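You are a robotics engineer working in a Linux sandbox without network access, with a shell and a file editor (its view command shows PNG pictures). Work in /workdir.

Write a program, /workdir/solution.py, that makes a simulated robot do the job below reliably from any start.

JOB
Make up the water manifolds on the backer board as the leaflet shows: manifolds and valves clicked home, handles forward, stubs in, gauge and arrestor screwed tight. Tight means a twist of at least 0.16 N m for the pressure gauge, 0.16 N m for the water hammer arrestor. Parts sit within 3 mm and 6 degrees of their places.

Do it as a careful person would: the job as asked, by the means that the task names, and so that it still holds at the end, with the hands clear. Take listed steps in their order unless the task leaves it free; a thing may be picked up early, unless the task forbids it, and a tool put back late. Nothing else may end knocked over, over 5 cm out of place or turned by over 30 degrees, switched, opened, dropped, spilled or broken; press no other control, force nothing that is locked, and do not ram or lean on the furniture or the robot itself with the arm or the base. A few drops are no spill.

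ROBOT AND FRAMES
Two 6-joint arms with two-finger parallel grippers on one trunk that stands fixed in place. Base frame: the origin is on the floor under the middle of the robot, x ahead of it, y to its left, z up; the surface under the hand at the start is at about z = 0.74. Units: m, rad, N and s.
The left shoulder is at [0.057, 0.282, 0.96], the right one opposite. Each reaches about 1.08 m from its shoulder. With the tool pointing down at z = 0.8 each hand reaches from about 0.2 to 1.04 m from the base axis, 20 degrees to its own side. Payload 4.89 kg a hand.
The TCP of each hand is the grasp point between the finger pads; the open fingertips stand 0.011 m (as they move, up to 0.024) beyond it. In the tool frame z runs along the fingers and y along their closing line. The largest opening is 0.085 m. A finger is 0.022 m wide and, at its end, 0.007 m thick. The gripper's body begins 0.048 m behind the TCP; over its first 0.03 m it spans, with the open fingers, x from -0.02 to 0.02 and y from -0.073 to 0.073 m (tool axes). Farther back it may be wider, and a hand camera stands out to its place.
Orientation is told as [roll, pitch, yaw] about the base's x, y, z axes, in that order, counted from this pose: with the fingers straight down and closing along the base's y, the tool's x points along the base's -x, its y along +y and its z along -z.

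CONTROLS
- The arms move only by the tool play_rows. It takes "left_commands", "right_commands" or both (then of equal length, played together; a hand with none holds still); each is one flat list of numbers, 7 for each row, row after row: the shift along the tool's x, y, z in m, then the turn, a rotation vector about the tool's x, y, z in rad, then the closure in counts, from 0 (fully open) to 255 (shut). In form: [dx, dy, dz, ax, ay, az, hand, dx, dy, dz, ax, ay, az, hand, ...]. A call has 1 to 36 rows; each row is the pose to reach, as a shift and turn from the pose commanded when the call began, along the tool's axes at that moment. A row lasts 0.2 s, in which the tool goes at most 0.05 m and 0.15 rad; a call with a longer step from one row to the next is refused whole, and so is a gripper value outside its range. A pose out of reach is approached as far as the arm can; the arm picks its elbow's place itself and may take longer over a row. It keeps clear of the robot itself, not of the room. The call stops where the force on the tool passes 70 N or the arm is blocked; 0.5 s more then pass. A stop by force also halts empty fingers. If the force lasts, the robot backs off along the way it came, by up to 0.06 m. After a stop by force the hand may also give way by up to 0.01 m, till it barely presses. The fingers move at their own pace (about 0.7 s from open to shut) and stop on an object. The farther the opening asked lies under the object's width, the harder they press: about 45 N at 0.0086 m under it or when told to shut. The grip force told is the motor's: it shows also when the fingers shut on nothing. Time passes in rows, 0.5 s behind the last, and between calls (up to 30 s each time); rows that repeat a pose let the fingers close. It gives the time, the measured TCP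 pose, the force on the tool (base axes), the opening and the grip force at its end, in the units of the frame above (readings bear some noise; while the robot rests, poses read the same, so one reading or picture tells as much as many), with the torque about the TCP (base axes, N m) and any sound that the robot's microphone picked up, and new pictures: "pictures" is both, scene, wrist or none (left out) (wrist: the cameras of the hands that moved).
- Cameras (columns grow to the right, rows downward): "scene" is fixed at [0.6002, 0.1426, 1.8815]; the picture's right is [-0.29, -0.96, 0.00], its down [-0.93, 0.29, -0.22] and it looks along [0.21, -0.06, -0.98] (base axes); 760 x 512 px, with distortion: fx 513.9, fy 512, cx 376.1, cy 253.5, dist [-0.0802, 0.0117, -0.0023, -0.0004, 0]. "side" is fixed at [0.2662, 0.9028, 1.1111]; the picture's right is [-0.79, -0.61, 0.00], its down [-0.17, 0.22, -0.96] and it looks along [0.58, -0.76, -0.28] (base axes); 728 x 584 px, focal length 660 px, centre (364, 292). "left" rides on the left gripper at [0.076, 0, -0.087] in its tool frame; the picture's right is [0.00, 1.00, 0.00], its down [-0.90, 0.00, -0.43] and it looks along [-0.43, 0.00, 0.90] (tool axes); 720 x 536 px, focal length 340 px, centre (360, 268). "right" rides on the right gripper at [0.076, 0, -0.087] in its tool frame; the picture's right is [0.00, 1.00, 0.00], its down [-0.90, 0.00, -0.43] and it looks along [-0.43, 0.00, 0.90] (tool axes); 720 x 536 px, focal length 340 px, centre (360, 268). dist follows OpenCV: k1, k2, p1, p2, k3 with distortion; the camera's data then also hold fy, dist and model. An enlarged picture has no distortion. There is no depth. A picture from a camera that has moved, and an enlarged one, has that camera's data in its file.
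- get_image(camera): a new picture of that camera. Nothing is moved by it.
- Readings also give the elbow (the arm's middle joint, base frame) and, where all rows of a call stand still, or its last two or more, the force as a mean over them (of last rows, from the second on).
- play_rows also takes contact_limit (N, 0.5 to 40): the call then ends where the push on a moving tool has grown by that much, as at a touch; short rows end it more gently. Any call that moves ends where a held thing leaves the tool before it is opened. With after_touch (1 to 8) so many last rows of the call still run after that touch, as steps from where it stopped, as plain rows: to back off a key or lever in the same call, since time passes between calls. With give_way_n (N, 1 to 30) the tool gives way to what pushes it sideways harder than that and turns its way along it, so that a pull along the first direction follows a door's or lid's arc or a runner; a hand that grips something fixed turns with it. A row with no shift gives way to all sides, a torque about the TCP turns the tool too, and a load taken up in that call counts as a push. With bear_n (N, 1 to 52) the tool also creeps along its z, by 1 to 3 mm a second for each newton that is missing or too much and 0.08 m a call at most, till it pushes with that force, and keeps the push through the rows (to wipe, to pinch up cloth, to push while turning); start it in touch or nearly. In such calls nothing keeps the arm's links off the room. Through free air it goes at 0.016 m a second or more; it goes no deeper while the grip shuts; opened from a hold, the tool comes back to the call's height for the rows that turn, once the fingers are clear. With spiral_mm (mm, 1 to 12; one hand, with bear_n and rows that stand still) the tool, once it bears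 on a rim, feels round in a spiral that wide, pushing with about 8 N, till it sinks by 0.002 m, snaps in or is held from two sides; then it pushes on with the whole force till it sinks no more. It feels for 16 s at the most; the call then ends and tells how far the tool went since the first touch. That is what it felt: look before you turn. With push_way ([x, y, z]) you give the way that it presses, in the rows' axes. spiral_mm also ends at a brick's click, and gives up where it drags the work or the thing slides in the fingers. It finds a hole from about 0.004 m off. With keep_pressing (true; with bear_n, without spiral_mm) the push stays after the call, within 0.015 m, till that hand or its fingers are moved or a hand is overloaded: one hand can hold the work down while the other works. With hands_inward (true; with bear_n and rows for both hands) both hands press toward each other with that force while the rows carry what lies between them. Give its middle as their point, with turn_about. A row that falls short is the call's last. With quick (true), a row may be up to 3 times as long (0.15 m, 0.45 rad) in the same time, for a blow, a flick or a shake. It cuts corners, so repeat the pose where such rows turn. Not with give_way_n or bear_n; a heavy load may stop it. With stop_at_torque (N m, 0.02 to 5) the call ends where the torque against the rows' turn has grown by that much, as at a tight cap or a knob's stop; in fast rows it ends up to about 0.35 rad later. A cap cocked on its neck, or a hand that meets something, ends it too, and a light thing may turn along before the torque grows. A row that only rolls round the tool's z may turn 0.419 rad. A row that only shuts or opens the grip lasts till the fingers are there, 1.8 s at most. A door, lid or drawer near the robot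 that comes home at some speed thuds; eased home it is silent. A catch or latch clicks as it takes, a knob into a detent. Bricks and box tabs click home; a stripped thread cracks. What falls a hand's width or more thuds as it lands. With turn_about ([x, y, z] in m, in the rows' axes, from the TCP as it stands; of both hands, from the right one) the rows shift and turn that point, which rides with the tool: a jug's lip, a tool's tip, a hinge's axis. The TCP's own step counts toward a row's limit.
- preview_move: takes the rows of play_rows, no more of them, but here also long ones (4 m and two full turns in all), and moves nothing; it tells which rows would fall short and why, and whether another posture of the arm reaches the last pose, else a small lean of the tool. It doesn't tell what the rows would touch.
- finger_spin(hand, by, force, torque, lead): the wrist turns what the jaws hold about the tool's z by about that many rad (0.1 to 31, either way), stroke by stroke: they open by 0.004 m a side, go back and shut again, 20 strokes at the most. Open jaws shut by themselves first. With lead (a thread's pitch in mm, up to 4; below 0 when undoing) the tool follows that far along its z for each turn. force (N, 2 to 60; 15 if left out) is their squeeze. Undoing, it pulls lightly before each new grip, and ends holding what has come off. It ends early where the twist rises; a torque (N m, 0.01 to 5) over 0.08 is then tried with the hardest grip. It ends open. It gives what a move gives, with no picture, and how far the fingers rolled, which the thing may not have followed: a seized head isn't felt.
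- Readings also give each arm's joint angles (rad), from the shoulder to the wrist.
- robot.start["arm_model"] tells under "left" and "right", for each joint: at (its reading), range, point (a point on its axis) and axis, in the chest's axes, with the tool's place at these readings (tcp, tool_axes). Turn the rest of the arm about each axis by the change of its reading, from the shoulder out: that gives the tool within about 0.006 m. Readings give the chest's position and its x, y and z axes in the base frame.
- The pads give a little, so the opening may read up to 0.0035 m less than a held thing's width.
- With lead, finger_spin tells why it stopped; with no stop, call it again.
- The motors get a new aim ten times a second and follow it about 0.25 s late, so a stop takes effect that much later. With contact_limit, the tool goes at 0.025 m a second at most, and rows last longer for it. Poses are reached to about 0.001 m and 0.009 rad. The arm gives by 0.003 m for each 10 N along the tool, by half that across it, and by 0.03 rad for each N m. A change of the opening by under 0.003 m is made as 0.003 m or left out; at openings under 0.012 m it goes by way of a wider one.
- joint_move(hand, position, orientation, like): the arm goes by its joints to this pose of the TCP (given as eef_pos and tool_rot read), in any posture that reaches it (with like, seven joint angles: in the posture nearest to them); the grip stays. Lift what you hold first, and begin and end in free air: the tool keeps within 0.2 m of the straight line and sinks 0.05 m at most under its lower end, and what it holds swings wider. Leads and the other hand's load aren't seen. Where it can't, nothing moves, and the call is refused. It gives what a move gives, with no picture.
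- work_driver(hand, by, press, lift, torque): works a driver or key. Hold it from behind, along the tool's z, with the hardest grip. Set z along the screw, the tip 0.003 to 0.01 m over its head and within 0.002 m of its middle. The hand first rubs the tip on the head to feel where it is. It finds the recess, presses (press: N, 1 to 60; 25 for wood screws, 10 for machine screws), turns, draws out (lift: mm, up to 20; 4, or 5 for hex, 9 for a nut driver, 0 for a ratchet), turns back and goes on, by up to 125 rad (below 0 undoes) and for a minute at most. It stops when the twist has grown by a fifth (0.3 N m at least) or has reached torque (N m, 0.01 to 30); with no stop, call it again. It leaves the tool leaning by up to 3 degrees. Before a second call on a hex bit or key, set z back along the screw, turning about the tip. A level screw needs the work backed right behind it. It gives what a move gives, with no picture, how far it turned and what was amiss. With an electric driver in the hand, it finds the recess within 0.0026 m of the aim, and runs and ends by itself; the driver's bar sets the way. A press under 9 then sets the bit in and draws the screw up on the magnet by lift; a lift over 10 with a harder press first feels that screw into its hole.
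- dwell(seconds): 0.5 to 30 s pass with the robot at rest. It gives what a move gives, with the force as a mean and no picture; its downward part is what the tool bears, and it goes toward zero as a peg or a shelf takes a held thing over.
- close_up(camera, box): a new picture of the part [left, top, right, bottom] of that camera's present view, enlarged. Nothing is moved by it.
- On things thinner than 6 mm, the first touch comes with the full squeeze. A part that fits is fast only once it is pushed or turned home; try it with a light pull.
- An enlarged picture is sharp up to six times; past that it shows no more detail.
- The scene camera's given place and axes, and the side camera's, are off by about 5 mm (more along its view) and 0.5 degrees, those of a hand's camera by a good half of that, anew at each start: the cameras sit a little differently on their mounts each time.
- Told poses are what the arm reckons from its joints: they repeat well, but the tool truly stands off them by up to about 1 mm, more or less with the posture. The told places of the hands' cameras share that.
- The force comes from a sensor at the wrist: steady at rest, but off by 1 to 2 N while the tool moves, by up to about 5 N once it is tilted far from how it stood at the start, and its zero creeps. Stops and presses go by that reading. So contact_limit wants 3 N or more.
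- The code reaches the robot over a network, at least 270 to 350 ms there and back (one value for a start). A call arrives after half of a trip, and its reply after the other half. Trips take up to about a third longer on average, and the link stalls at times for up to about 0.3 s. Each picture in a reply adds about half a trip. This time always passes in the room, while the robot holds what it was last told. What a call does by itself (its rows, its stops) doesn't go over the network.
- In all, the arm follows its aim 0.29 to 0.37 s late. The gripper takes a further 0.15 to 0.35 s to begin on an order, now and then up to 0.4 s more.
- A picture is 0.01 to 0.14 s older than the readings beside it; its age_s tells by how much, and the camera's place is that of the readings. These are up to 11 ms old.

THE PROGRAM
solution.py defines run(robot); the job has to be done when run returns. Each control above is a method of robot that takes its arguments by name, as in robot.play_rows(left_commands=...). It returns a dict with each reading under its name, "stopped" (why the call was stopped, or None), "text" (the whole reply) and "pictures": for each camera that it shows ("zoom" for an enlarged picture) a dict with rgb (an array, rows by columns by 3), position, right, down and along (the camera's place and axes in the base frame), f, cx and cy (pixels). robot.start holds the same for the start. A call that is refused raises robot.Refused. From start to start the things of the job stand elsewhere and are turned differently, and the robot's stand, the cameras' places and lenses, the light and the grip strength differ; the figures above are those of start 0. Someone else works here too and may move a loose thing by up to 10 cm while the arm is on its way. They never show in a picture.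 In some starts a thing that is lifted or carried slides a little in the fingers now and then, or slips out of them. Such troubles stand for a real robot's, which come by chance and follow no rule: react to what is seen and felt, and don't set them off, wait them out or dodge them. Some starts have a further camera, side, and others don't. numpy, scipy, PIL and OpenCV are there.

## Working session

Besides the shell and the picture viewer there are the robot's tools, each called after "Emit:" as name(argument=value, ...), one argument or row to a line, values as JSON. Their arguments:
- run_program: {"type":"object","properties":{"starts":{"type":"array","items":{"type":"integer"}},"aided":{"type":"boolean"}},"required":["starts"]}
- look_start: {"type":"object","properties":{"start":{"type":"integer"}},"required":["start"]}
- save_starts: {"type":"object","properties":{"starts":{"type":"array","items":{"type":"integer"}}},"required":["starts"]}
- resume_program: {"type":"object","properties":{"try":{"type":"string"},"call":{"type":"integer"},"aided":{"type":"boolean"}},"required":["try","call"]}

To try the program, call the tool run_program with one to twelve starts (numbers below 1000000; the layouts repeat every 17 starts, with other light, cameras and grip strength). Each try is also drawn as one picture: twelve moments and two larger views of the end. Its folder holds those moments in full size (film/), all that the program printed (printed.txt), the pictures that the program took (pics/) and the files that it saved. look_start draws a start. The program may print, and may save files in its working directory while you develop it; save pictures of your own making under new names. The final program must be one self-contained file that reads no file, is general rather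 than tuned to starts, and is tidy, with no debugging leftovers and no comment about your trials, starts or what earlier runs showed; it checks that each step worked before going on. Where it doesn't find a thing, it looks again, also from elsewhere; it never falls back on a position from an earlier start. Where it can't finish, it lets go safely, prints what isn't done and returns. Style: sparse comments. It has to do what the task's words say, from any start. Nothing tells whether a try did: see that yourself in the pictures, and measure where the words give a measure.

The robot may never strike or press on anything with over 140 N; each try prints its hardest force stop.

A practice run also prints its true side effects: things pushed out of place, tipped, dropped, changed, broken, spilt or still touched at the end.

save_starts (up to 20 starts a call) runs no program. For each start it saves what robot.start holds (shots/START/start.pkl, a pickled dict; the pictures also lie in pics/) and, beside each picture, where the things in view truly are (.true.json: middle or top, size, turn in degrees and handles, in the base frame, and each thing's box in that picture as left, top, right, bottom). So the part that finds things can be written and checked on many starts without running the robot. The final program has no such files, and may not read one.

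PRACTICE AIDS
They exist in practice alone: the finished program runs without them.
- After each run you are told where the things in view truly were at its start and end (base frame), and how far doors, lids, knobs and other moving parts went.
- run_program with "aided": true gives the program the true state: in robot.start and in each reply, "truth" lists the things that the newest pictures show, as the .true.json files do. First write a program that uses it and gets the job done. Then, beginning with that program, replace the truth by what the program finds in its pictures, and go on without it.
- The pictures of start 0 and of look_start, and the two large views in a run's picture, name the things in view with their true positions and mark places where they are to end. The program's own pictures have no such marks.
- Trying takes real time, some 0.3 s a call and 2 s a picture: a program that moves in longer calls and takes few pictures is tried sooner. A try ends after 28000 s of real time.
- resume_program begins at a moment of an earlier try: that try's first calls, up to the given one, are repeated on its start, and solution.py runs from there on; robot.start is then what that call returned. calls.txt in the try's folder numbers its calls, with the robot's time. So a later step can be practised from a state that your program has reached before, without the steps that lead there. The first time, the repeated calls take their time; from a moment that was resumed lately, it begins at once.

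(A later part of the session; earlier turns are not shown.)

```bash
        for heading, tilt in np.array([(0, 20), (70, -10), (0, -20), (-70, 10), (-140, -15)]) * DEG:
            self.go_and_look(arm, board.middle + 0.05 * arm.side * EY, 0.3, heading, tilt)
            views.append(self.hand_view(arm, apply(board.T, board.shape.corners)))
        tint, others = bench_tint(views, self.top, self.bodies()), self.bodies(board)
        for view in views:
            view.tint = tint
        T = board.kind.relocate(board.T, views[1:3], RESTING, others)[0]
        T, mount = fit_mount(board.shape, self.levelled(T), views, arm.mount, others)
        agreement = [board.kind.refine(T, [view], RESTING / 20, others)[1] for view in views]
        log('calibrate', arm.name, T[:3, 3] * 1e3, mount[:3, 3] * 1e3, rotvec(mount) / DEG, np.array(agreement))
        if np.sort(agreement)[1] < FOUND:
            raise Lost(board)
        arm.mount, self.tints[arm.name] = mount, tint
        return self.levelled(T)

    def get_bearings(self):
        """Calibrates both hand cameras, then the scene camera against them."""
        seen = self.board.T
        for arm in self.arms:
            if arm.name not in self.tints:
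                T = self.calibrate(arm)
                for thing in self.things():
                    thing.T = T @ inv(seen) @ thing.T
                scene = camera_pose(self.robot.start['pictures']['scene'])
                self.scene_mount, seen = inv(scene) @ T @ inv(seen) @ scene @ self.scene_mount, T

    def bench_area(self):
        return np.array([[self.front - 0.02, self.right - 0.02], [self.front + 0.75, self.left + 0.02]])

    def area_round(self, point, radius):
        return np.clip(point[:2] + np.array([[-radius], [radius]]), *self.bench_area())

    def find_board(self, view, area):
        """Looks for the board together with all that is mounted on it."""
        kind, mounted = self.board.kind, [part for part in self.parts if part.place is not None]
        if mounted:
            solids = list(zip(kind.shape.solids, kind.shape.stuff))
            solids += [(apply(part.place, corners), stuff) for part in mounted
                       for corners, stuff in zip(part.shape.solids, part.shape.stuff)]
            kind = Kind(kind.name, Shape(solids, 7), BLUE)
        for T, _ in kind.search(view, self.top, area, 1, self.bodies(self.board, *mounted)):
            self.move_board(T)
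            return True
        return False

    def find_parts(self, kind, count, view, area, fallen, known):
        """Up to `count` loose parts of a kind as (pose, sureness)."""
        ways = [(kind, self.top, None)]
        if kind.sort == 'stub':
            ways = [(self.kinds['stub top', kind.stuff], self.top + BLOCK_TOP, None)] + ways * fallen
        if fallen:
            terrain = Terrain(known, self.top, -np.inf)
            ways.append((kind, self.top, terrain))
            ways += [(self.kinds['fallen gauge'], self.top, terrain)] * (kind is self.kinds['gauge'])
        found = []
        for way, floor, terrain in ways:
            for T, sure in way.search(view, floor, area, count, [thing.body for thing in known], terrain):
                found.append((T, sure - 0.05 * bool(terrain)))
        best = []
        for T, sure in sorted(found, key=lambda pair: -pair[1]):
            if all(norm(apply(T, kind.shape.middle) - apply(U, kind.shape.middle)) > 0.03 for U, _ in best):
                best.append((T, sure))
        return best[:count]

    def spot(self, view, area, missing, fallen):
        """Looks for the missing things in one view; gives those that are still missing."""
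        if self.board in missing and self.find_board(view, area):
            missing = [thing for thing in missing if thing is not self.board]
        for kind in self.kinds.values():
            wanted = [part for part in self.loose() if part in missing and part.kind is kind]
            if wanted:
                found = self.find_parts(kind, len(wanted), view, area, fallen, self.things(*missing))
                log('spot', kind.name, len(wanted), *[(T[:3, 3] * 1e3, sure) for T, sure in found])
                for part, (T, _) in zip(wanted, found):
                    part.T, missing = T, [thing for thing in missing if thing is not part]
        return missing

    def place_block(self):
        """Puts the block's holes under the stubs that stand in it."""
        stubs = np.array([part.middle * [1, 1, 0] for part in self.loose() if part.T is not None
                          and part.kind.sort == 'stub' and abs(part.T[2, 2]) > 0.98
                          and abs(part.middle[2] - self.top - 57 * MM) < 6 * MM])
        if len(stubs) >= 2:
            poses = (shift(stubs[0]) @ turn(EZ, np.arange(90) * 2 * DEG)[:, None] @ shift(-HOLES)).reshape(-1, 4, 4)
            miss = norm(apply(poses, HOLES)[:, :, None] - stubs, axis=-1).min(1).clip(0, 0.02).sum(1)
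            if self.block.T is not None:
                miss += 0.1 * norm(poses[:, :2, 3] - self.block.T[:2, 3], axis=1)
            self.block.T = self.levelled(poses[miss.argmin()])

    def survey(self, lost=()):
        """Checks what is known against the scene camera and looks for the rest."""
        view, first = self.scene_view(), self.board.T is None
        if first:
            self.front, self.right, self.left = find_edges(view, self.top)
        missing = []
        for thing in (self.board, *self.loose()):
            if thing.T is None or thing in lost:
                missing.append(thing)
            else:
                T, sure = thing.kind.refine(thing.T, [view], RESTING, self.bodies(thing, *lost))
                missing += [thing] * bool(sure < FOUND or gap(T, thing.T)[0] > 10 * MM)
        if self.board in missing and self.find_board(view, self.bench_area()):
            missing.remove(self.board)
        if self.leaflet.T is None:
            self.leaflet.T = find_leaflet(view, self.top, self.bodies())
        view.blockers += [self.leaflet.body] * (self.leaflet.T is not None)
        for fallen in (False, True)[not first:]:
            missing = self.spot(view, self.bench_area(), missing, fallen)
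            self.place_block()
        log('survey', [thing.name for thing in missing], view=view, bodies=self.bodies(self.leaflet))
        hints = [thing.middle for thing in missing if thing.T is not None]
        for thing in missing:
            if thing in lost and thing is not self.board:
                thing.T = None
        self.sweep([thing for thing in missing if thing.T is None or thing in lost], hints)

    def sweep(self, missing, hints):
        """Looks for missing things with the hand cameras: first where they were, then all over the bench."""
        stations = grid(self.front + np.array([0.12, 0.4]), np.linspace(self.left - 0.15, self.right + 0.15, 5), 0)
        stations = [point * [1, 1, 0] for point in hints] + list(stations.swapaxes(0, 1).reshape(-1, 3))
        for heading, tilt in ((0, 15 * DEG), (90 * DEG, 0)):
            for point in stations:
                if not missing:
                    return
                arm = self.arms[int(point[1] < 0)]
                try:
                    self.go_and_look(arm, point + self.top * EZ, 0.33, heading, tilt)
                except Setback:
                    continue
                view = self.hand_view(arm, [point + self.top * EZ], 0.3)
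                view.blockers += [self.leaflet.body] * (self.leaflet.T is not None)
                missing = self.spot(view, self.area_round(point, 0.25), missing, True)
                log('sweep', point, [thing.name for thing in missing], view=view, bodies=self.bodies(self.leaflet))
                self.place_block()


E
python - <<'E'
exec(open('/workdir/tools/ed.py').read())
F('e')("    return np.median(np.vstack(colours), axis=0)","    colours = np.vstack([*colours, np.zeros((0, 3))])\n    return np.median(colours if len(colours) > 50 else views[0].levels[3].reshape(-1, 3), axis=0)")
E
cat > src/h_plan.py <<'E'
# ---------------------------------------------------------------- choosing how to move a part

HOVER, LIFT, PLAY = 65 * MM, 45 * MM, 7 * MM
MOST_LEAN = 62 * DEG
SEAT_LEAN = {'manifold': 32 * DEG, 'valve': 32 * DEG, 'stub': 47 * DEG, 'screw': 1 * DEG}
Move = collections.namedtuple('Move', 'cost arm tool width target final')


@functools.cache
def grips(kind):
    """Tool poses in the part's frame that keep the hand clear of the rest of it, with widths and costs."""
    shape, found = kind.shape, []
    for hold in kind.holds:
        most = 180 if kind.sort == 'screw' else 90
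        roll, tilt, depth = (a.ravel() for a in np.meshgrid(
            np.arange(hold.rolls) * 2 * np.pi / hold.rolls, np.arange(-most, most + 1, 15) * DEG,
            np.array([10, 7.5, 5.5, 3, 1]) * MM))
        width = hold.width * MM
        tools = (shift(np.array(hold.at) * MM) @ hold.frame @ turn(EZ, roll) @ turn(EY, tilt) @ DOWN
                 @ shift(np.outer(depth - fingertip(width), EZ)))
        good = (depth * abs(np.sin(tilt)) + 8.5 * MM * abs(np.cos(tilt)) > 5.4 * MM) & ((depth > 5 * MM) | (width < 0.02))
        for opening in (width + 4 * MM, width + 2 * PLAY):
            for points, least in zip(gripper_points(round(opening / MM)), (1 * MM, 4 * MM)):
                for k in np.flatnonzero(good):
                    at = apply(tools[k], points)
                    at = at[(abs(at - shape.middle) < np.ptp(shape.corners, axis=0) / 2 + least).all(1)]
                    good[k] = (shape.distance(at) > least).all()
        cost = hold.cost + (10 * MM - depth) * 60
        if kind.sort == 'valve':
            cost += 0.5 * ramp(-tools[:, 1, 0], 0.5, -0.3)
        found.append((tools[good], np.full(good.sum(), width), cost[good]))
    return [np.concatenate(column) for column in zip(*found)]


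def lean_cost(tools):
    slope = lean(tools @ DOWN)
    return np.where(slope < MOST_LEAN, slope + slope ** 2, np.inf)


def strain(arm, tools, widths, terrain):
    """What it costs to take or leave a part at these tool poses; infinite where it cannot be done."""
    cost, widths = lean_cost(tools), np.broadcast_to(widths, len(tools))
    for back, up in ((0, 0), (HOVER, 0), (0, LIFT)):
        k = np.flatnonzero(cost < np.inf)
        if len(k):
            room, reachable = arm_room(arm, shift(up * EZ) @ tools[k] @ shift(-back * EZ), terrain)
            cost[k[(room < 0) | ~reachable]] = np.inf
    for width in np.unique(widths):
        for back, play in ((0, 0), (0, PLAY), (HOVER / 4, PLAY), (HOVER / 2, PLAY), (HOVER, PLAY)):
            k = np.flatnonzero((cost < np.inf) & (widths == width))
            if len(k):
                room = hand_room(tools[k] @ shift(-back * EZ), width + 2 * play, terrain)
                cost[k] += np.where(room > 0.5 * MM, 0.1 * ramp(room, 4 * MM, 0), np.inf)
    q = arm.joints(tools)[0]
    slack = np.minimum(q - JOINT_LOW, JOINT_HIGH - q)
    return cost + 0.6 * ramp(slack, 0.45, 0).sum(-1) + 0.05 * abs(q[..., 5])


class Planner:
    """Finds a way to a seat: in one move, or by putting the part on the bench and gripping it anew."""

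    def __init__(self, bench, part, seat):
        self.bench, self.part, self.kind = bench, part, part.kind
        self.terrain = bench.terrain(part)
        self.seats = seat @ turn(EZ, np.arange(24 if part.kind.round else 1) * 15 * DEG)
        self.known = {}

    def takes(self, arm, T):
        key = arm.name, T.tobytes()
        if key not in self.known:
            tools, widths, costs = grips(self.kind)
            self.known[key] = costs + strain(arm, T @ tools, widths, self.terrain)
        return self.known[key]

    def move(self, source, targets, final):
        tools, widths, _ = grips(self.kind)
        moves = []
        for arm, twin in itertools.product(self.bench.arms, self.kind.twins):
            take = self.takes(arm, source @ twin)
            target, k = (a.ravel() for a in np.meshgrid(np.arange(len(targets)), np.flatnonzero(take < np.inf)))
            ends = targets[target] @ tools[k]
            order = np.argsort(take[k] + lean_cost(ends))
            order = order[lean(ends[order] @ DOWN) < (SEAT_LEAN[self.kind.sort] if final else MOST_LEAN)]
            order = order[arm.joints(ends[order])[1]] if len(order) else order
            for n in range(0, min(len(order), 900), 150):
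                chunk = order[n:n + 150]
                cost = take[k[chunk]] + strain(arm, ends[chunk], widths[k[chunk]], self.terrain)
                if cost.min() < np.inf:
                    best = chunk[cost.argmin()]
                    moves.append(Move(cost.min(), arm, source @ twin @ tools[k[best]], widths[k[best]],
                                      targets[target[best]] @ inv(twin), final))
                    break
        return min(moves, key=lambda move: move.cost, default=None)

    def stands(self, rest, near):
        """Batches of poses on free spots of the bench, the handiest spots first."""
        bench, terrain, shape = self.bench, self.terrain, self.part.shape
        spots = grid(np.arange(bench.front + 0.07, 1.0, 0.02), np.arange(bench.right + 0.08, bench.left - 0.08, 0.02),
                     bench.top).reshape(-1, 3)
        space = terrain.height(ndimage.distance_transform_edt(terrain.fine < bench.top + 5 * MM) * terrain.CELL, spots)
        for spot in bench.bad_spots:
            space = np.minimum(space, norm((spots - spot)[:, :2], axis=1) - 0.04)
        reach = np.min([norm((spots - arm.base)[:, :2], axis=1) for arm in bench.arms], axis=0)
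        edge = np.min([spots[:, 0] - bench.front, spots[:, 1] - bench.right, bench.left - spots[:, 1]], axis=0)
        cost = (1.2 * ramp(space, 0.1, 0.03) + ramp(edge, 0.17, 0.05) + 8 * np.maximum(abs(reach - 0.66) - 0.1, 0)
                + norm(spots - near, axis=1) + norm(spots - self.seats[0, :3, 3], axis=1))
        cost[space < 0.035] = np.inf
        outline = np.vstack([shape.corners, shape.skin[:200]])
        while cost.min() < np.inf:
            spot = spots[cost.argmin()]
            cost[norm(spots - spot, axis=1) < 0.07] = np.inf
            poses = shift(spot) @ turn(EZ, np.arange(24) * 15 * DEG) @ rest
            points = apply(poses, outline)
            free = (terrain.height(terrain.ample, points) < bench.top + 0.02) & (points[..., 0] > bench.front + 0.02)
            if free.all(1).any():
                yield poses[free.all(1)]

    def plan(self, source, legs):
        """The first move of a way with so many legs."""
        if legs == 1:
            return self.move(source, self.seats, True)
        rests = [self.kind.rests[0]]
        if legs > 2:
            rests = self.kind.rests + [self.kind.rested(LYING)] * (self.kind is self.bench.kinds['gauge'])
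        for rest in rests:
            for poses in itertools.islice(self.stands(rest, source[:3, 3]), 10):
                for _ in range(3):
                    move = self.move(source, poses, False) if len(poses) else None
                    if move is None:
                        break
                    if self.plan(move.target, legs - 1):
                        return move
                    poses = poses[[gap(self.kind.nearest(T, move.target), move.target)[1] > 40 * DEG for T in poses]]
        return None

    def put_down(self, arm):
        """A free spot for the part as it now sits in the hand."""
        T = arm.tool @ arm.in_hand
        for rest in (*(rest @ twin for rest in self.kind.rests for twin in self.kind.twins), self.kind.rested(T)):
            for poses in itertools.islice(self.stands(rest, T[:3, 3]), 10):
                if self.kind.round:
                    poses = (poses[:, None] @ turn(EZ, np.arange(12) * 30 * DEG)).reshape(-1, 4, 4)
                cost = strain(arm, poses @ inv(arm.in_hand), arm.width, self.terrain)
                if cost.min() < np.inf:
                    return poses[cost.argmin()]
        raise Setback(f'there is no place to put the {self.part.name} down')


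E
cat > src/i_hands.py <<'E'
# ---------------------------------------------------------------- handling parts

class Hands(Lookout):
    def sight(self, arm, part):
        """Corrects a loose part's pose from a close look, searching round about if need be."""
        kind, others = part.kind, self.bodies(part)
        view = self.hand_view(arm, apply(part.T, part.shape.corners))
        T, sure = kind.relocate(part.T, [view], RESTING, others)
        if sure < SURE + 0.1:
            tilted = kind.relocate(T if sure > FOUND else part.T, [view], ANYHOW, others)
            T, sure = tilted if tilted[1] > sure + 0.06 else (T, sure)
        log('sight', part.name, sure, (apply(T, part.shape.middle) - part.middle) * 1e3, gap(kind.nearest(T, part.T), part.T)[1] / DEG, view=view, body=(part.shape, T))
        if sure < SURE:
            view = self.hand_view(arm, [part.middle], 0.15)
            for found in self.find_parts(kind, 1, view, self.area_round(part.middle, 0.15), True, self.things(part)):
                T, sure = found if found[1] > sure + 0.05 else (T, sure)
            log(' wide', sure, (apply(T, part.shape.middle) - part.middle) * 1e3, view=view, body=(part.shape, T))
        if sure < FOUND:
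            raise Lost(part)
        part.T = T

    def look_in_hand(self, arm, also=()):
        """Finds how the part sits in the fingers; gives the view."""
        part, kind = arm.held, arm.held.kind
        view = self.hand_view(arm, [*apply(arm.tool @ arm.in_hand, part.shape.corners), *also])
        expected = arm.tool @ arm.in_hand
        T, sure = kind.relocate(expected, [view], ANYHOW)
        if sure < SURE:
            slides = shift(grid(*[np.arange(-20, 21, 4) * MM] * 2, 0).reshape(-1, 3)[:, [0, 2, 1]])
            swings = about(15 * MM * EZ, turn(EY, np.arange(-75, 76, 7.5) * DEG))
            poses = (arm.tool @ slides[:, None] @ swings @ arm.in_hand).reshape(-1, 4, 4)
            scores = StuffMap(view, expected[:3, 3]).score(part.shape, poses)
            for k in np.argsort(-scores)[:40:10]:
                other = kind.refine(poses[k], [view], ANYHOW)
                T, sure = other if other[1] > sure + 0.03 else (T, sure)
        log('in hand', part.name, sure, arm.tool[:3, :3].T @ (apply(T, part.shape.middle) - apply(expected, part.shape.middle)) * 1e3, arm.tool[:3, :3].T @ rotvec(kind.nearest(T, expected) @ inv(expected)) / DEG, view=view, body=(part.shape, T))
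        if sure < FOUND:
            raise Setback(f'the {part.name} cannot be made out in the hand')
        arm.in_hand = inv(arm.tool) @ T
        view.blockers.append((part.shape, T))
        return view

    def take(self, part, move):
        """Picks the part up; gives False if the look at it calls for another plan."""
        arm, before = move.arm, part.T
        self.travel(arm, move.tool @ shift(-HOVER * EZ), move.width + 2 * PLAY)
        self.sight(arm, part)
        tool = part.kind.nearest(part.T, before) @ inv(before) @ move.tool
        far, turned = gap(tool, move.tool)
        if far > 15 * MM or turned > 10 * DEG or hand_room(tool[None], arm.opening, self.terrain(part))[0] < -1 * MM:
            return False
        arm.glide(tool @ shift(-0.7 * HOVER * EZ))
        if arm.glide(tool, contact_limit=6):
            if gap(arm.tool, tool)[0] > 5 * MM:
                self.withdraw(arm)
                raise Lost(part, 'has something in the way')
            arm.play([arm.tool @ shift(-1.5 * MM * EZ)] * 2)
        arm.grip(SHUT)
        log('grip', arm.width * 1e3, arm.force)
        if not -4 * MM < arm.width - move.width < 2.5 * MM:
            arm.grip(max(arm.width, move.width) + 2 * PLAY)
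            self.withdraw(arm)
            raise Lost(part, 'was not between the fingers')
        arm.held, arm.in_hand = part, inv(arm.tool) @ part.T
        arm.glide(shift(LIFT * EZ) @ arm.tool, 0.5)
        return True

    def aimed(self, arm, target, height):
        """The tool pose that holds the part so high over the target."""
        return shift(height * EZ) @ arm.held.kind.nearest(target, arm.tool @ arm.in_hand) @ inv(arm.in_hand)

    def aim(self, arm, target, height):
        """Brings the part over the target, provided that the hand has room all the way down."""
        tools = np.array([self.aimed(arm, target, h) for h in (height, height / 2, 0)])
        terrain = self.terrain()
        room, reachable = arm_room(arm, tools, terrain)
        if min(room.min() + 0.015, hand_room(tools, arm.width, terrain).min() + 2 * MM) < 0 or not reachable.all():
            raise Setback(f'the {arm.held.name} sits badly in the hand')
        arm.glide(tools[0], 0.4)

    def withdraw(self, arm):
        arm.glide(arm.tool @ shift(-HOVER * EZ), 0.5)

    def release(self, arm, width):
        part, arm.held = arm.held, None
        part.T = arm.tool @ arm.in_hand
        arm.play([arm.tool], width + 2 * PLAY)
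        arm.play([arm.tool])
        self.withdraw(arm)

    def stand(self, arm, target, seen=True):
        """Sets the held part down on the bench."""
        part = arm.held
        self.travel(arm, shift(30 * MM * EZ) @ target @ inv(arm.in_hand))
        if seen:
            self.look_in_hand(arm)
            self.aim(arm, target, 12 * MM)
        idle, height = arm.force, (arm.tool @ arm.in_hand)[2, 3] - target[2, 3]
        arm.creep(-(height + 6 * MM) * EZ)
        height = (arm.tool @ arm.in_hand)[2, 3] - target[2, 3]
        log('stand', height * 1e3, arm.force - idle)
        if seen and height > 6 * MM:
            self.bad_spots.append(target[:3, 3])
            arm.glide(shift(30 * MM * EZ) @ arm.tool, 0.5)
            raise Setback(f'something lies where the {part.name} was to stand')
        self.release(arm, arm.width)
        part.T = part.kind.nearest(target, part.T)
        self.sight(arm, part)


E
cat > src/j_job.py <<'E'
# ---------------------------------------------------------------- the job

HOSTING = np.r_[0.3 * DEG, 0.3 * DEG, 2 * DEG, 4 * MM, 4 * MM, 1 * MM]
ENGAGED = {'manifold': 14 * MM, 'screw': 12 * MM, 'valve': 21 * MM, 'stub': 21 * MM}
TIGHT, PITCH = 0.26, 1.8


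class Seat:
    """Where a part belongs, in the board's frame, and the seat of the part that it goes on."""

    def __init__(self, kind, colour, x, z, host=None):
        self.kind, self.host, self.part, self.done = kind, host, None, False
        self.place = shift(np.array([INLET_END + x, ROW[colour], CLIP_FLOOR + z]) * MM)


class Fitter(Hands):
    def __init__(self, robot):
        super().__init__(robot)
        kinds, colours = self.kinds, (BLUE, RED)
        manifolds = {colour: Seat(kinds['manifold', colour], colour, 0, 0) for colour in colours}
        screws = [Seat(kinds[key], colour, LENGTH[colour] - 30, BOSS_TOP + 1, manifolds[colour])
                  for key, colour in (('arrestor', RED), ('gauge', BLUE))]
        outlets = [(colour, x) for colour in colours for x in OUTLETS[colour]]
        valves = [Seat(kinds['valve', colour], colour, x, 67, manifolds[colour]) for colour, x in outlets]
        stubs = [Seat(kinds['stub', colour], colour, x, 123, valve) for (colour, x), valve in zip(outlets, valves)]
        self.seats = [*manifolds.values(), *screws, *valves, *stubs]

    def next_move(self, seat):
        parts = [part for part in self.loose() if part.kind is seat.kind and part.T is not None]
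        planners = [Planner(self, part, self.board.T @ seat.place) for part in parts]
        for legs in (1, 2, 3):
            moves = [(planner.plan(planner.part.T, legs), planner.part) for planner in planners]
            moves = [pair for pair in moves if pair[0]]
            if moves:
                return min(moves, key=lambda pair: pair[0].cost)
        raise Setback(f'no {seat.kind.name} is found that the hands can take')

    def locate_seat(self, seat, view):
        """The seat's pose, from how the thing that it is on appears in this view."""
        host = seat.host.part if seat.host else self.board
        T, sure = host.kind.relocate(host.T, [view], HOSTING, self.bodies(host))
        log('host', host.name, sure, (T @ inv(host.T) @ self.board.T @ seat.place - self.board.T @ seat.place)[:3, 3] * 1e3, rotvec(T @ inv(host.T)) / DEG, view=view, body=(host.shape, T))
        if sure < FOUND:
            raise Lost(self.board)
        goal = T @ inv(host.T) @ self.board.T @ seat.place
        if seat.kind.sort == 'stub':
            return pose(self.board.T[:3, :3], goal[:3, 3])
        self.move_board(T @ inv(host.T) @ self.board.T)
        return pose(self.board.T[:3, :3], goal[:3, 3])

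    def enter(self, arm, seat):
        """Lines the held part up by sight and lets it in as far as it goes with a light push."""
        sort, depth = seat.kind.sort, ENGAGED[seat.kind.sort]
        for _ in range(3):
            for height in (16 * MM, 7 * MM):
                view = self.look_in_hand(arm, [(self.board.T @ seat.place)[:3, 3] - 0.05 * EZ])
                goal = self.locate_seat(seat, view)
                self.aim(arm, goal, depth + height)

            def proud():
                return arm.tool[2, 3] - self.aimed(arm, goal, 0)[2, 3]
            idle, rim = arm.force, depth - (2.5 if sort == 'screw' else 6) * MM
            log('over', (arm.tool - self.aimed(arm, goal, 0))[:3, 3] * 1e3)
            arm.creep(-(proud() + 4 * MM) * EZ)
            arm.bear(8 if sort == 'screw' else 14)
            log('entered', (arm.tool - self.aimed(arm, goal, 0))[:3, 3] * 1e3, arm.force - idle)
            if rim < proud() < depth + 5 * MM:
                arm.unload(idle)
                arm.bear(10, 3, spiral_mm=4)
                log('spiral', (arm.tool - self.aimed(arm, goal, 0))[:3, 3] * 1e3, arm.force - idle)
            if proud() < rim:
                return goal, idle
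            arm.unload(idle)
            arm.glide(self.aimed(arm, goal, LIFT), 0.4)
        raise Setback(f'the {seat.kind.name} does not go in')

    def screw_down(self, arm):
        """Turns the held part until it is tight; gives how far it was turned."""
        rolled = 0
        for _ in range(2):
            stopped = arm.call(self.robot.finger_spin, hand=arm.name, by=16, force=25, torque=TIGHT, lead=PITCH)
            rolled += arm.reply['fingers rolled']
            if stopped:
                break
        return rolled if 'twist' in str(stopped) else 0

    def mount(self, arm, seat, target):
        part, width = arm.held, arm.width
        self.travel(arm, shift(LIFT * EZ) @ target @ inv(arm.in_hand))
        arm.heard = ''
        goal, idle = self.enter(arm, seat)
        if seat.kind.sort == 'screw':
            arm.unload(idle)
            seat.done = self.screw_down(arm) > 2 * np.pi
        elif seat.kind.sort == 'stub':
            seat.done = True
        else:
            for force in (24, 32, 38):
                if seat.kind.sort == 'valve': self.look_in_hand(arm); log(' yaw', rotvec(part.kind.nearest(arm.tool @ arm.in_hand, goal) @ inv(goal)) / DEG)
                if 'snap' not in arm.heard:
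                    arm.bear(force)
                    log('bear', force, (arm.tool - self.aimed(arm, goal, 0))[:3, 3] * 1e3, arm.force - idle)
                else: break
            seat.done = 'snap' in arm.heard
        arm.unload(idle)
        self.release(arm, width)
        view = self.hand_view(arm, apply(goal, part.shape.corners), 0.025)
        T, sure = part.kind.relocate(goal, [view], ANYHOW, self.bodies(part))
        T = part.kind.nearest(T, goal)
        log('SEATED', part.name, seat.done, sure, (apply(T, part.shape.middle) - apply(goal, part.shape.middle)) * 1e3, rotvec(T @ inv(goal)) / DEG, view=view, body=(part.shape, T))
        seat.part, part.place = part, seat.place
        self.move_board(self.board.T)

    def advance(self, seat):
        """One move towards filling the seat."""
        move, part = self.next_move(seat)
        log('move', part.name, move.arm.name, move.cost, lean(move.tool @ DOWN) / DEG, part.middle * 1e3, 'final' if move.final else move.target[:3, 3] * 1e3)
        if self.take(part, move):
            if move.final:
                self.mount(move.arm, seat, move.target)
            else:
                self.stand(move.arm, move.target)

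    def recover(self, trouble):
        """Empties the hands and looks the bench over again."""
        lost = [trouble.thing] if isinstance(trouble, Lost) else []
        for arm in self.arms:
            if arm.held:
                try:
                    self.stand(arm, Planner(self, arm.held, arm.tool).put_down(arm), seen=False)
                except Lost as loss:
                    lost.append(loss.thing)
        self.survey(lost)
        if self.board.T is None:
            raise Setback('the backer board is not found')
        self.get_bearings()

    def work(self):
        trouble = Setback('nothing is known yet')
        for seat in self.seats:
            for _ in range(14):
                if seat.part or seat.host and not seat.host.done:
                    break
                try:
                    if trouble:
                        self.recover(trouble)
                        trouble = None
                    self.advance(seat)
                except Setback as setback:
                    log('SETBACK', setback)
                    trouble = setback


def run(robot):
    fitter = Fitter(robot)
    fitter.work()
    for arm in fitter.arms:
        fitter.park(arm)
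    undone = [seat.kind.name for seat in fitter.seats if not seat.done]
    print('Not done: ' + ', '.join(undone) if undone else 'Done.')
E
python - <<'E'
exec(open('/workdir/tools/ed.py').read())
F('b')("lathe((12.1, 0), (12.1, 14), sides=6), BRASS),\n                  (lathe((10, 14), (14, 24.5), (14, 75.4), (9.9, 83.5))","lathe((12.15, 0), (12.15, 14.2), sides=6), BRASS),\n                  (lathe((10.2, 14.2), (14.15, 24.8), (14.15, 76.2), (10, 84.3))")
E
cat > tmp/t11.py <<'E'
exec(open('tools/env.py').read())
def tiles(run,s):
    L=pickle.load(open(f'runs/{run}_start{s}/log.pkl','rb'))
    return [l[3] for l in L if l[0]=='tile'] if run=='004' else [p[1] for p in L['pics']]
def log(*a,**k):
    if a[0]=='spot': print(a[1].split()[-1][:5],*[f'{x[1]:.2f}' for x in a[3:]],end='; ')
    if a[0]=='survey': print(a[1],end=' ')
for run,s in (('004',0),('006',8),('004',12),('004',13),('006',3),('006',5)):
    b=Fitter(Replay(start(s),tiles(run,s))); b.sweep=lambda *a:None; t=time.time(); b.survey(); print(round(time.time()-t))
    pickle.dump([(t.T) for t in (b.board,b.leaflet,b.block,*b.parts)]+[(b.front,b.right,b.left)],open(f'tmp/lay{s}.pkl','wb'))
E
python tmp/t11.py
```

```text
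manif 0.88; manif 0.85; valve 0.91 0.88 0.87 0.87; valve 0.89 0.86; arres 0.90; gauge 0.95; stub 0.92 0.90 0.88 0.87; stub 0.86 0.82; [] 9
manif 0.77; manif 0.85; valve 0.87 0.85 0.83 0.79; valve 0.87 0.79; arres 0.79; gauge 0.81; stub 0.88 0.87 0.86 0.84; stub 0.85 0.85; [] 10
manif; manif 0.91; valve 0.84 0.82 0.79 0.73; valve 0.85 0.78; arres 0.81; gauge 0.88; stub 0.80 0.79 0.78 0.61; stub 0.85 0.84; manif; ['backer board', 'cold manifold'] 22
manif 0.88; manif 0.93; valve 0.85 0.85 0.84 0.81; valve 0.85 0.78; arres 0.88; gauge 0.77; stub 0.92 0.90 0.90 0.84; stub 0.90 0.89; [] 11
manif 0.85; manif 0.91; valve 0.85 0.85 0.81 0.78; valve 0.86 0.78; arres 0.84; gauge 0.92; stub 0.91 0.89 0.88 0.88; stub 0.86 0.84; [] 12
manif 0.72; manif 0.88; valve 0.90 0.90 0.87 0.82; valve 0.92 0.83; arres 0.92; gauge 0.77; stub 0.85 0.85 0.84 0.80; stub 0.89 0.86; [] 10
```

```bash
cd /workdir; ls; wc -l src/*.py; cat mk; cat exp/dev.py
```

```text
__pycache__
exp
mk
pics
runs
shots
solution.py
src
start0
tmp
tools
   95 src/a_geom.py
  174 src/b_shapes.py
  273 src/c_vision.py
  148 src/d_arm.py
  200 src/e_things.py
   84 src/f_terrain.py
  296 src/g_bench.py
  148 src/h_plan.py
  110 src/i_hands.py
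  160 src/j_job.py
 1688 total
#!/bin/sh
# mk exp.py [state.pkl]
cd /workdir; cat src/[a-j]_*.py exp/dev.py "$1" > solution.py
[ -n "$2" ] && python -c "
import base64,zlib,sys
print('STATE=%r'%base64.b64encode(zlib.compress(open('$2','rb').read())))" >> solution.py
python -m py_compile solution.py


import pickle, traceback
np.set_printoptions(precision=2,suppress=True,linewidth=200)
_n=[0]
def _f(x):
    if isinstance(x,(float,np.floating)): return f'{x:.4g}'
    if isinstance(x,tuple): return '('+' '.join(_f(y) for y in x)+')'
    return str(x)
def log(*a,view=None,body=None,bodies=()):
    tag=''
    if view is not None:
        _n[0]+=1; tag=f'[{_n[0]}]'
        im=np.clip(view.levels[0],0,255).astype(np.uint8).copy()
        bl,view.blockers=view.blockers,view.blockers[:1]
        for shape,T in ([body] if body else [])+list(bodies):
            at=outline(shape,T,view,(),700)[0]
            for u,v in view.project(at).round().astype(int): cv2.circle(im,(int(u),int(v)),1,(0,255,0),-1)
        view.blockers=bl
        cv2.imwrite(f'v{_n[0]:03d}.jpg',im[...,::-1],[1,80])
    print(f'{_clock():.0f}',*[_f(x) for x in a],tag,flush=True)
_arms=[]
_init=Arm.__init__
def _i(s,*a): _init(s,*a); _arms.append(s)
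Arm.__init__=_i
def _clock(): return max([a.reply.get('time_s',0) for a in _arms] or [0])

class Counter:
    def __init__(s,r,n=0): s.r,s.n,s.start,s.Refused=r,n,r.start,r.Refused
    def __getattr__(s,k):
        f=getattr(s.r,k)
        def g(**kw):
            s.n+=1
            try: out=f(**kw)
            except s.Refused as e: print('REFUSED',k,str(e)[:200]); raise
            odd=[l[:150] for l in out['text'].split('\n') if l and not l.startswith(('left_','right_','chest','time_s','left j','right j','pictures','zoom')) and 'as much as was asked' not in l] if k!='close_up' else []
            if odd: print('   >',k,odd,flush=True)
            return out
        return g
def _meta(p): return {k:(v.shape if k=='rgb' else v) for k,v in p.items()}
def _unmeta(p): return {k:(np.zeros(v,np.uint8) if k=='rgb' else v) for k,v in p.items()}
def checkpoint(b):
    s=dict(n=b.robot.n,pictures={k:_meta(p) for k,p in b.robot.start['pictures'].items()},
      arms=[{k:getattr(a,k) for k in('mount','opening','base')}|{'camera_places':[a.told_camera]} for a in b.arms],
      things=[{k:v for k,v in vars(t).items() if k not in('kind','shape','name','columns','host')} for t in(b.board,b.leaflet,b.block,*b.parts)],
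      bench={k:v for k,v in vars(b).items() if k in('front','right','left','tints','scene_mount','top','done')})
    pickle.dump(s,open(f'state{s["n"]:04d}.pkl','wb')); print('checkpoint',s['n'])
def restore(cls,robot):
    import base64,zlib
    s=pickle.loads(zlib.decompress(base64.b64decode(STATE)))
    r=Counter(robot,s['n']); r.start=dict(robot.start,pictures={k:_unmeta(p) for k,p in s['pictures'].items()})
    b=cls(r)
    for a,d in zip(b.arms,s['arms']): vars(a).update(d)
    for t,d in zip((b.board,b.leaflet,b.block,*b.parts),s['things']): vars(t).update(d)
    vars(b).update(s['bench']); return b
STATE=None
```

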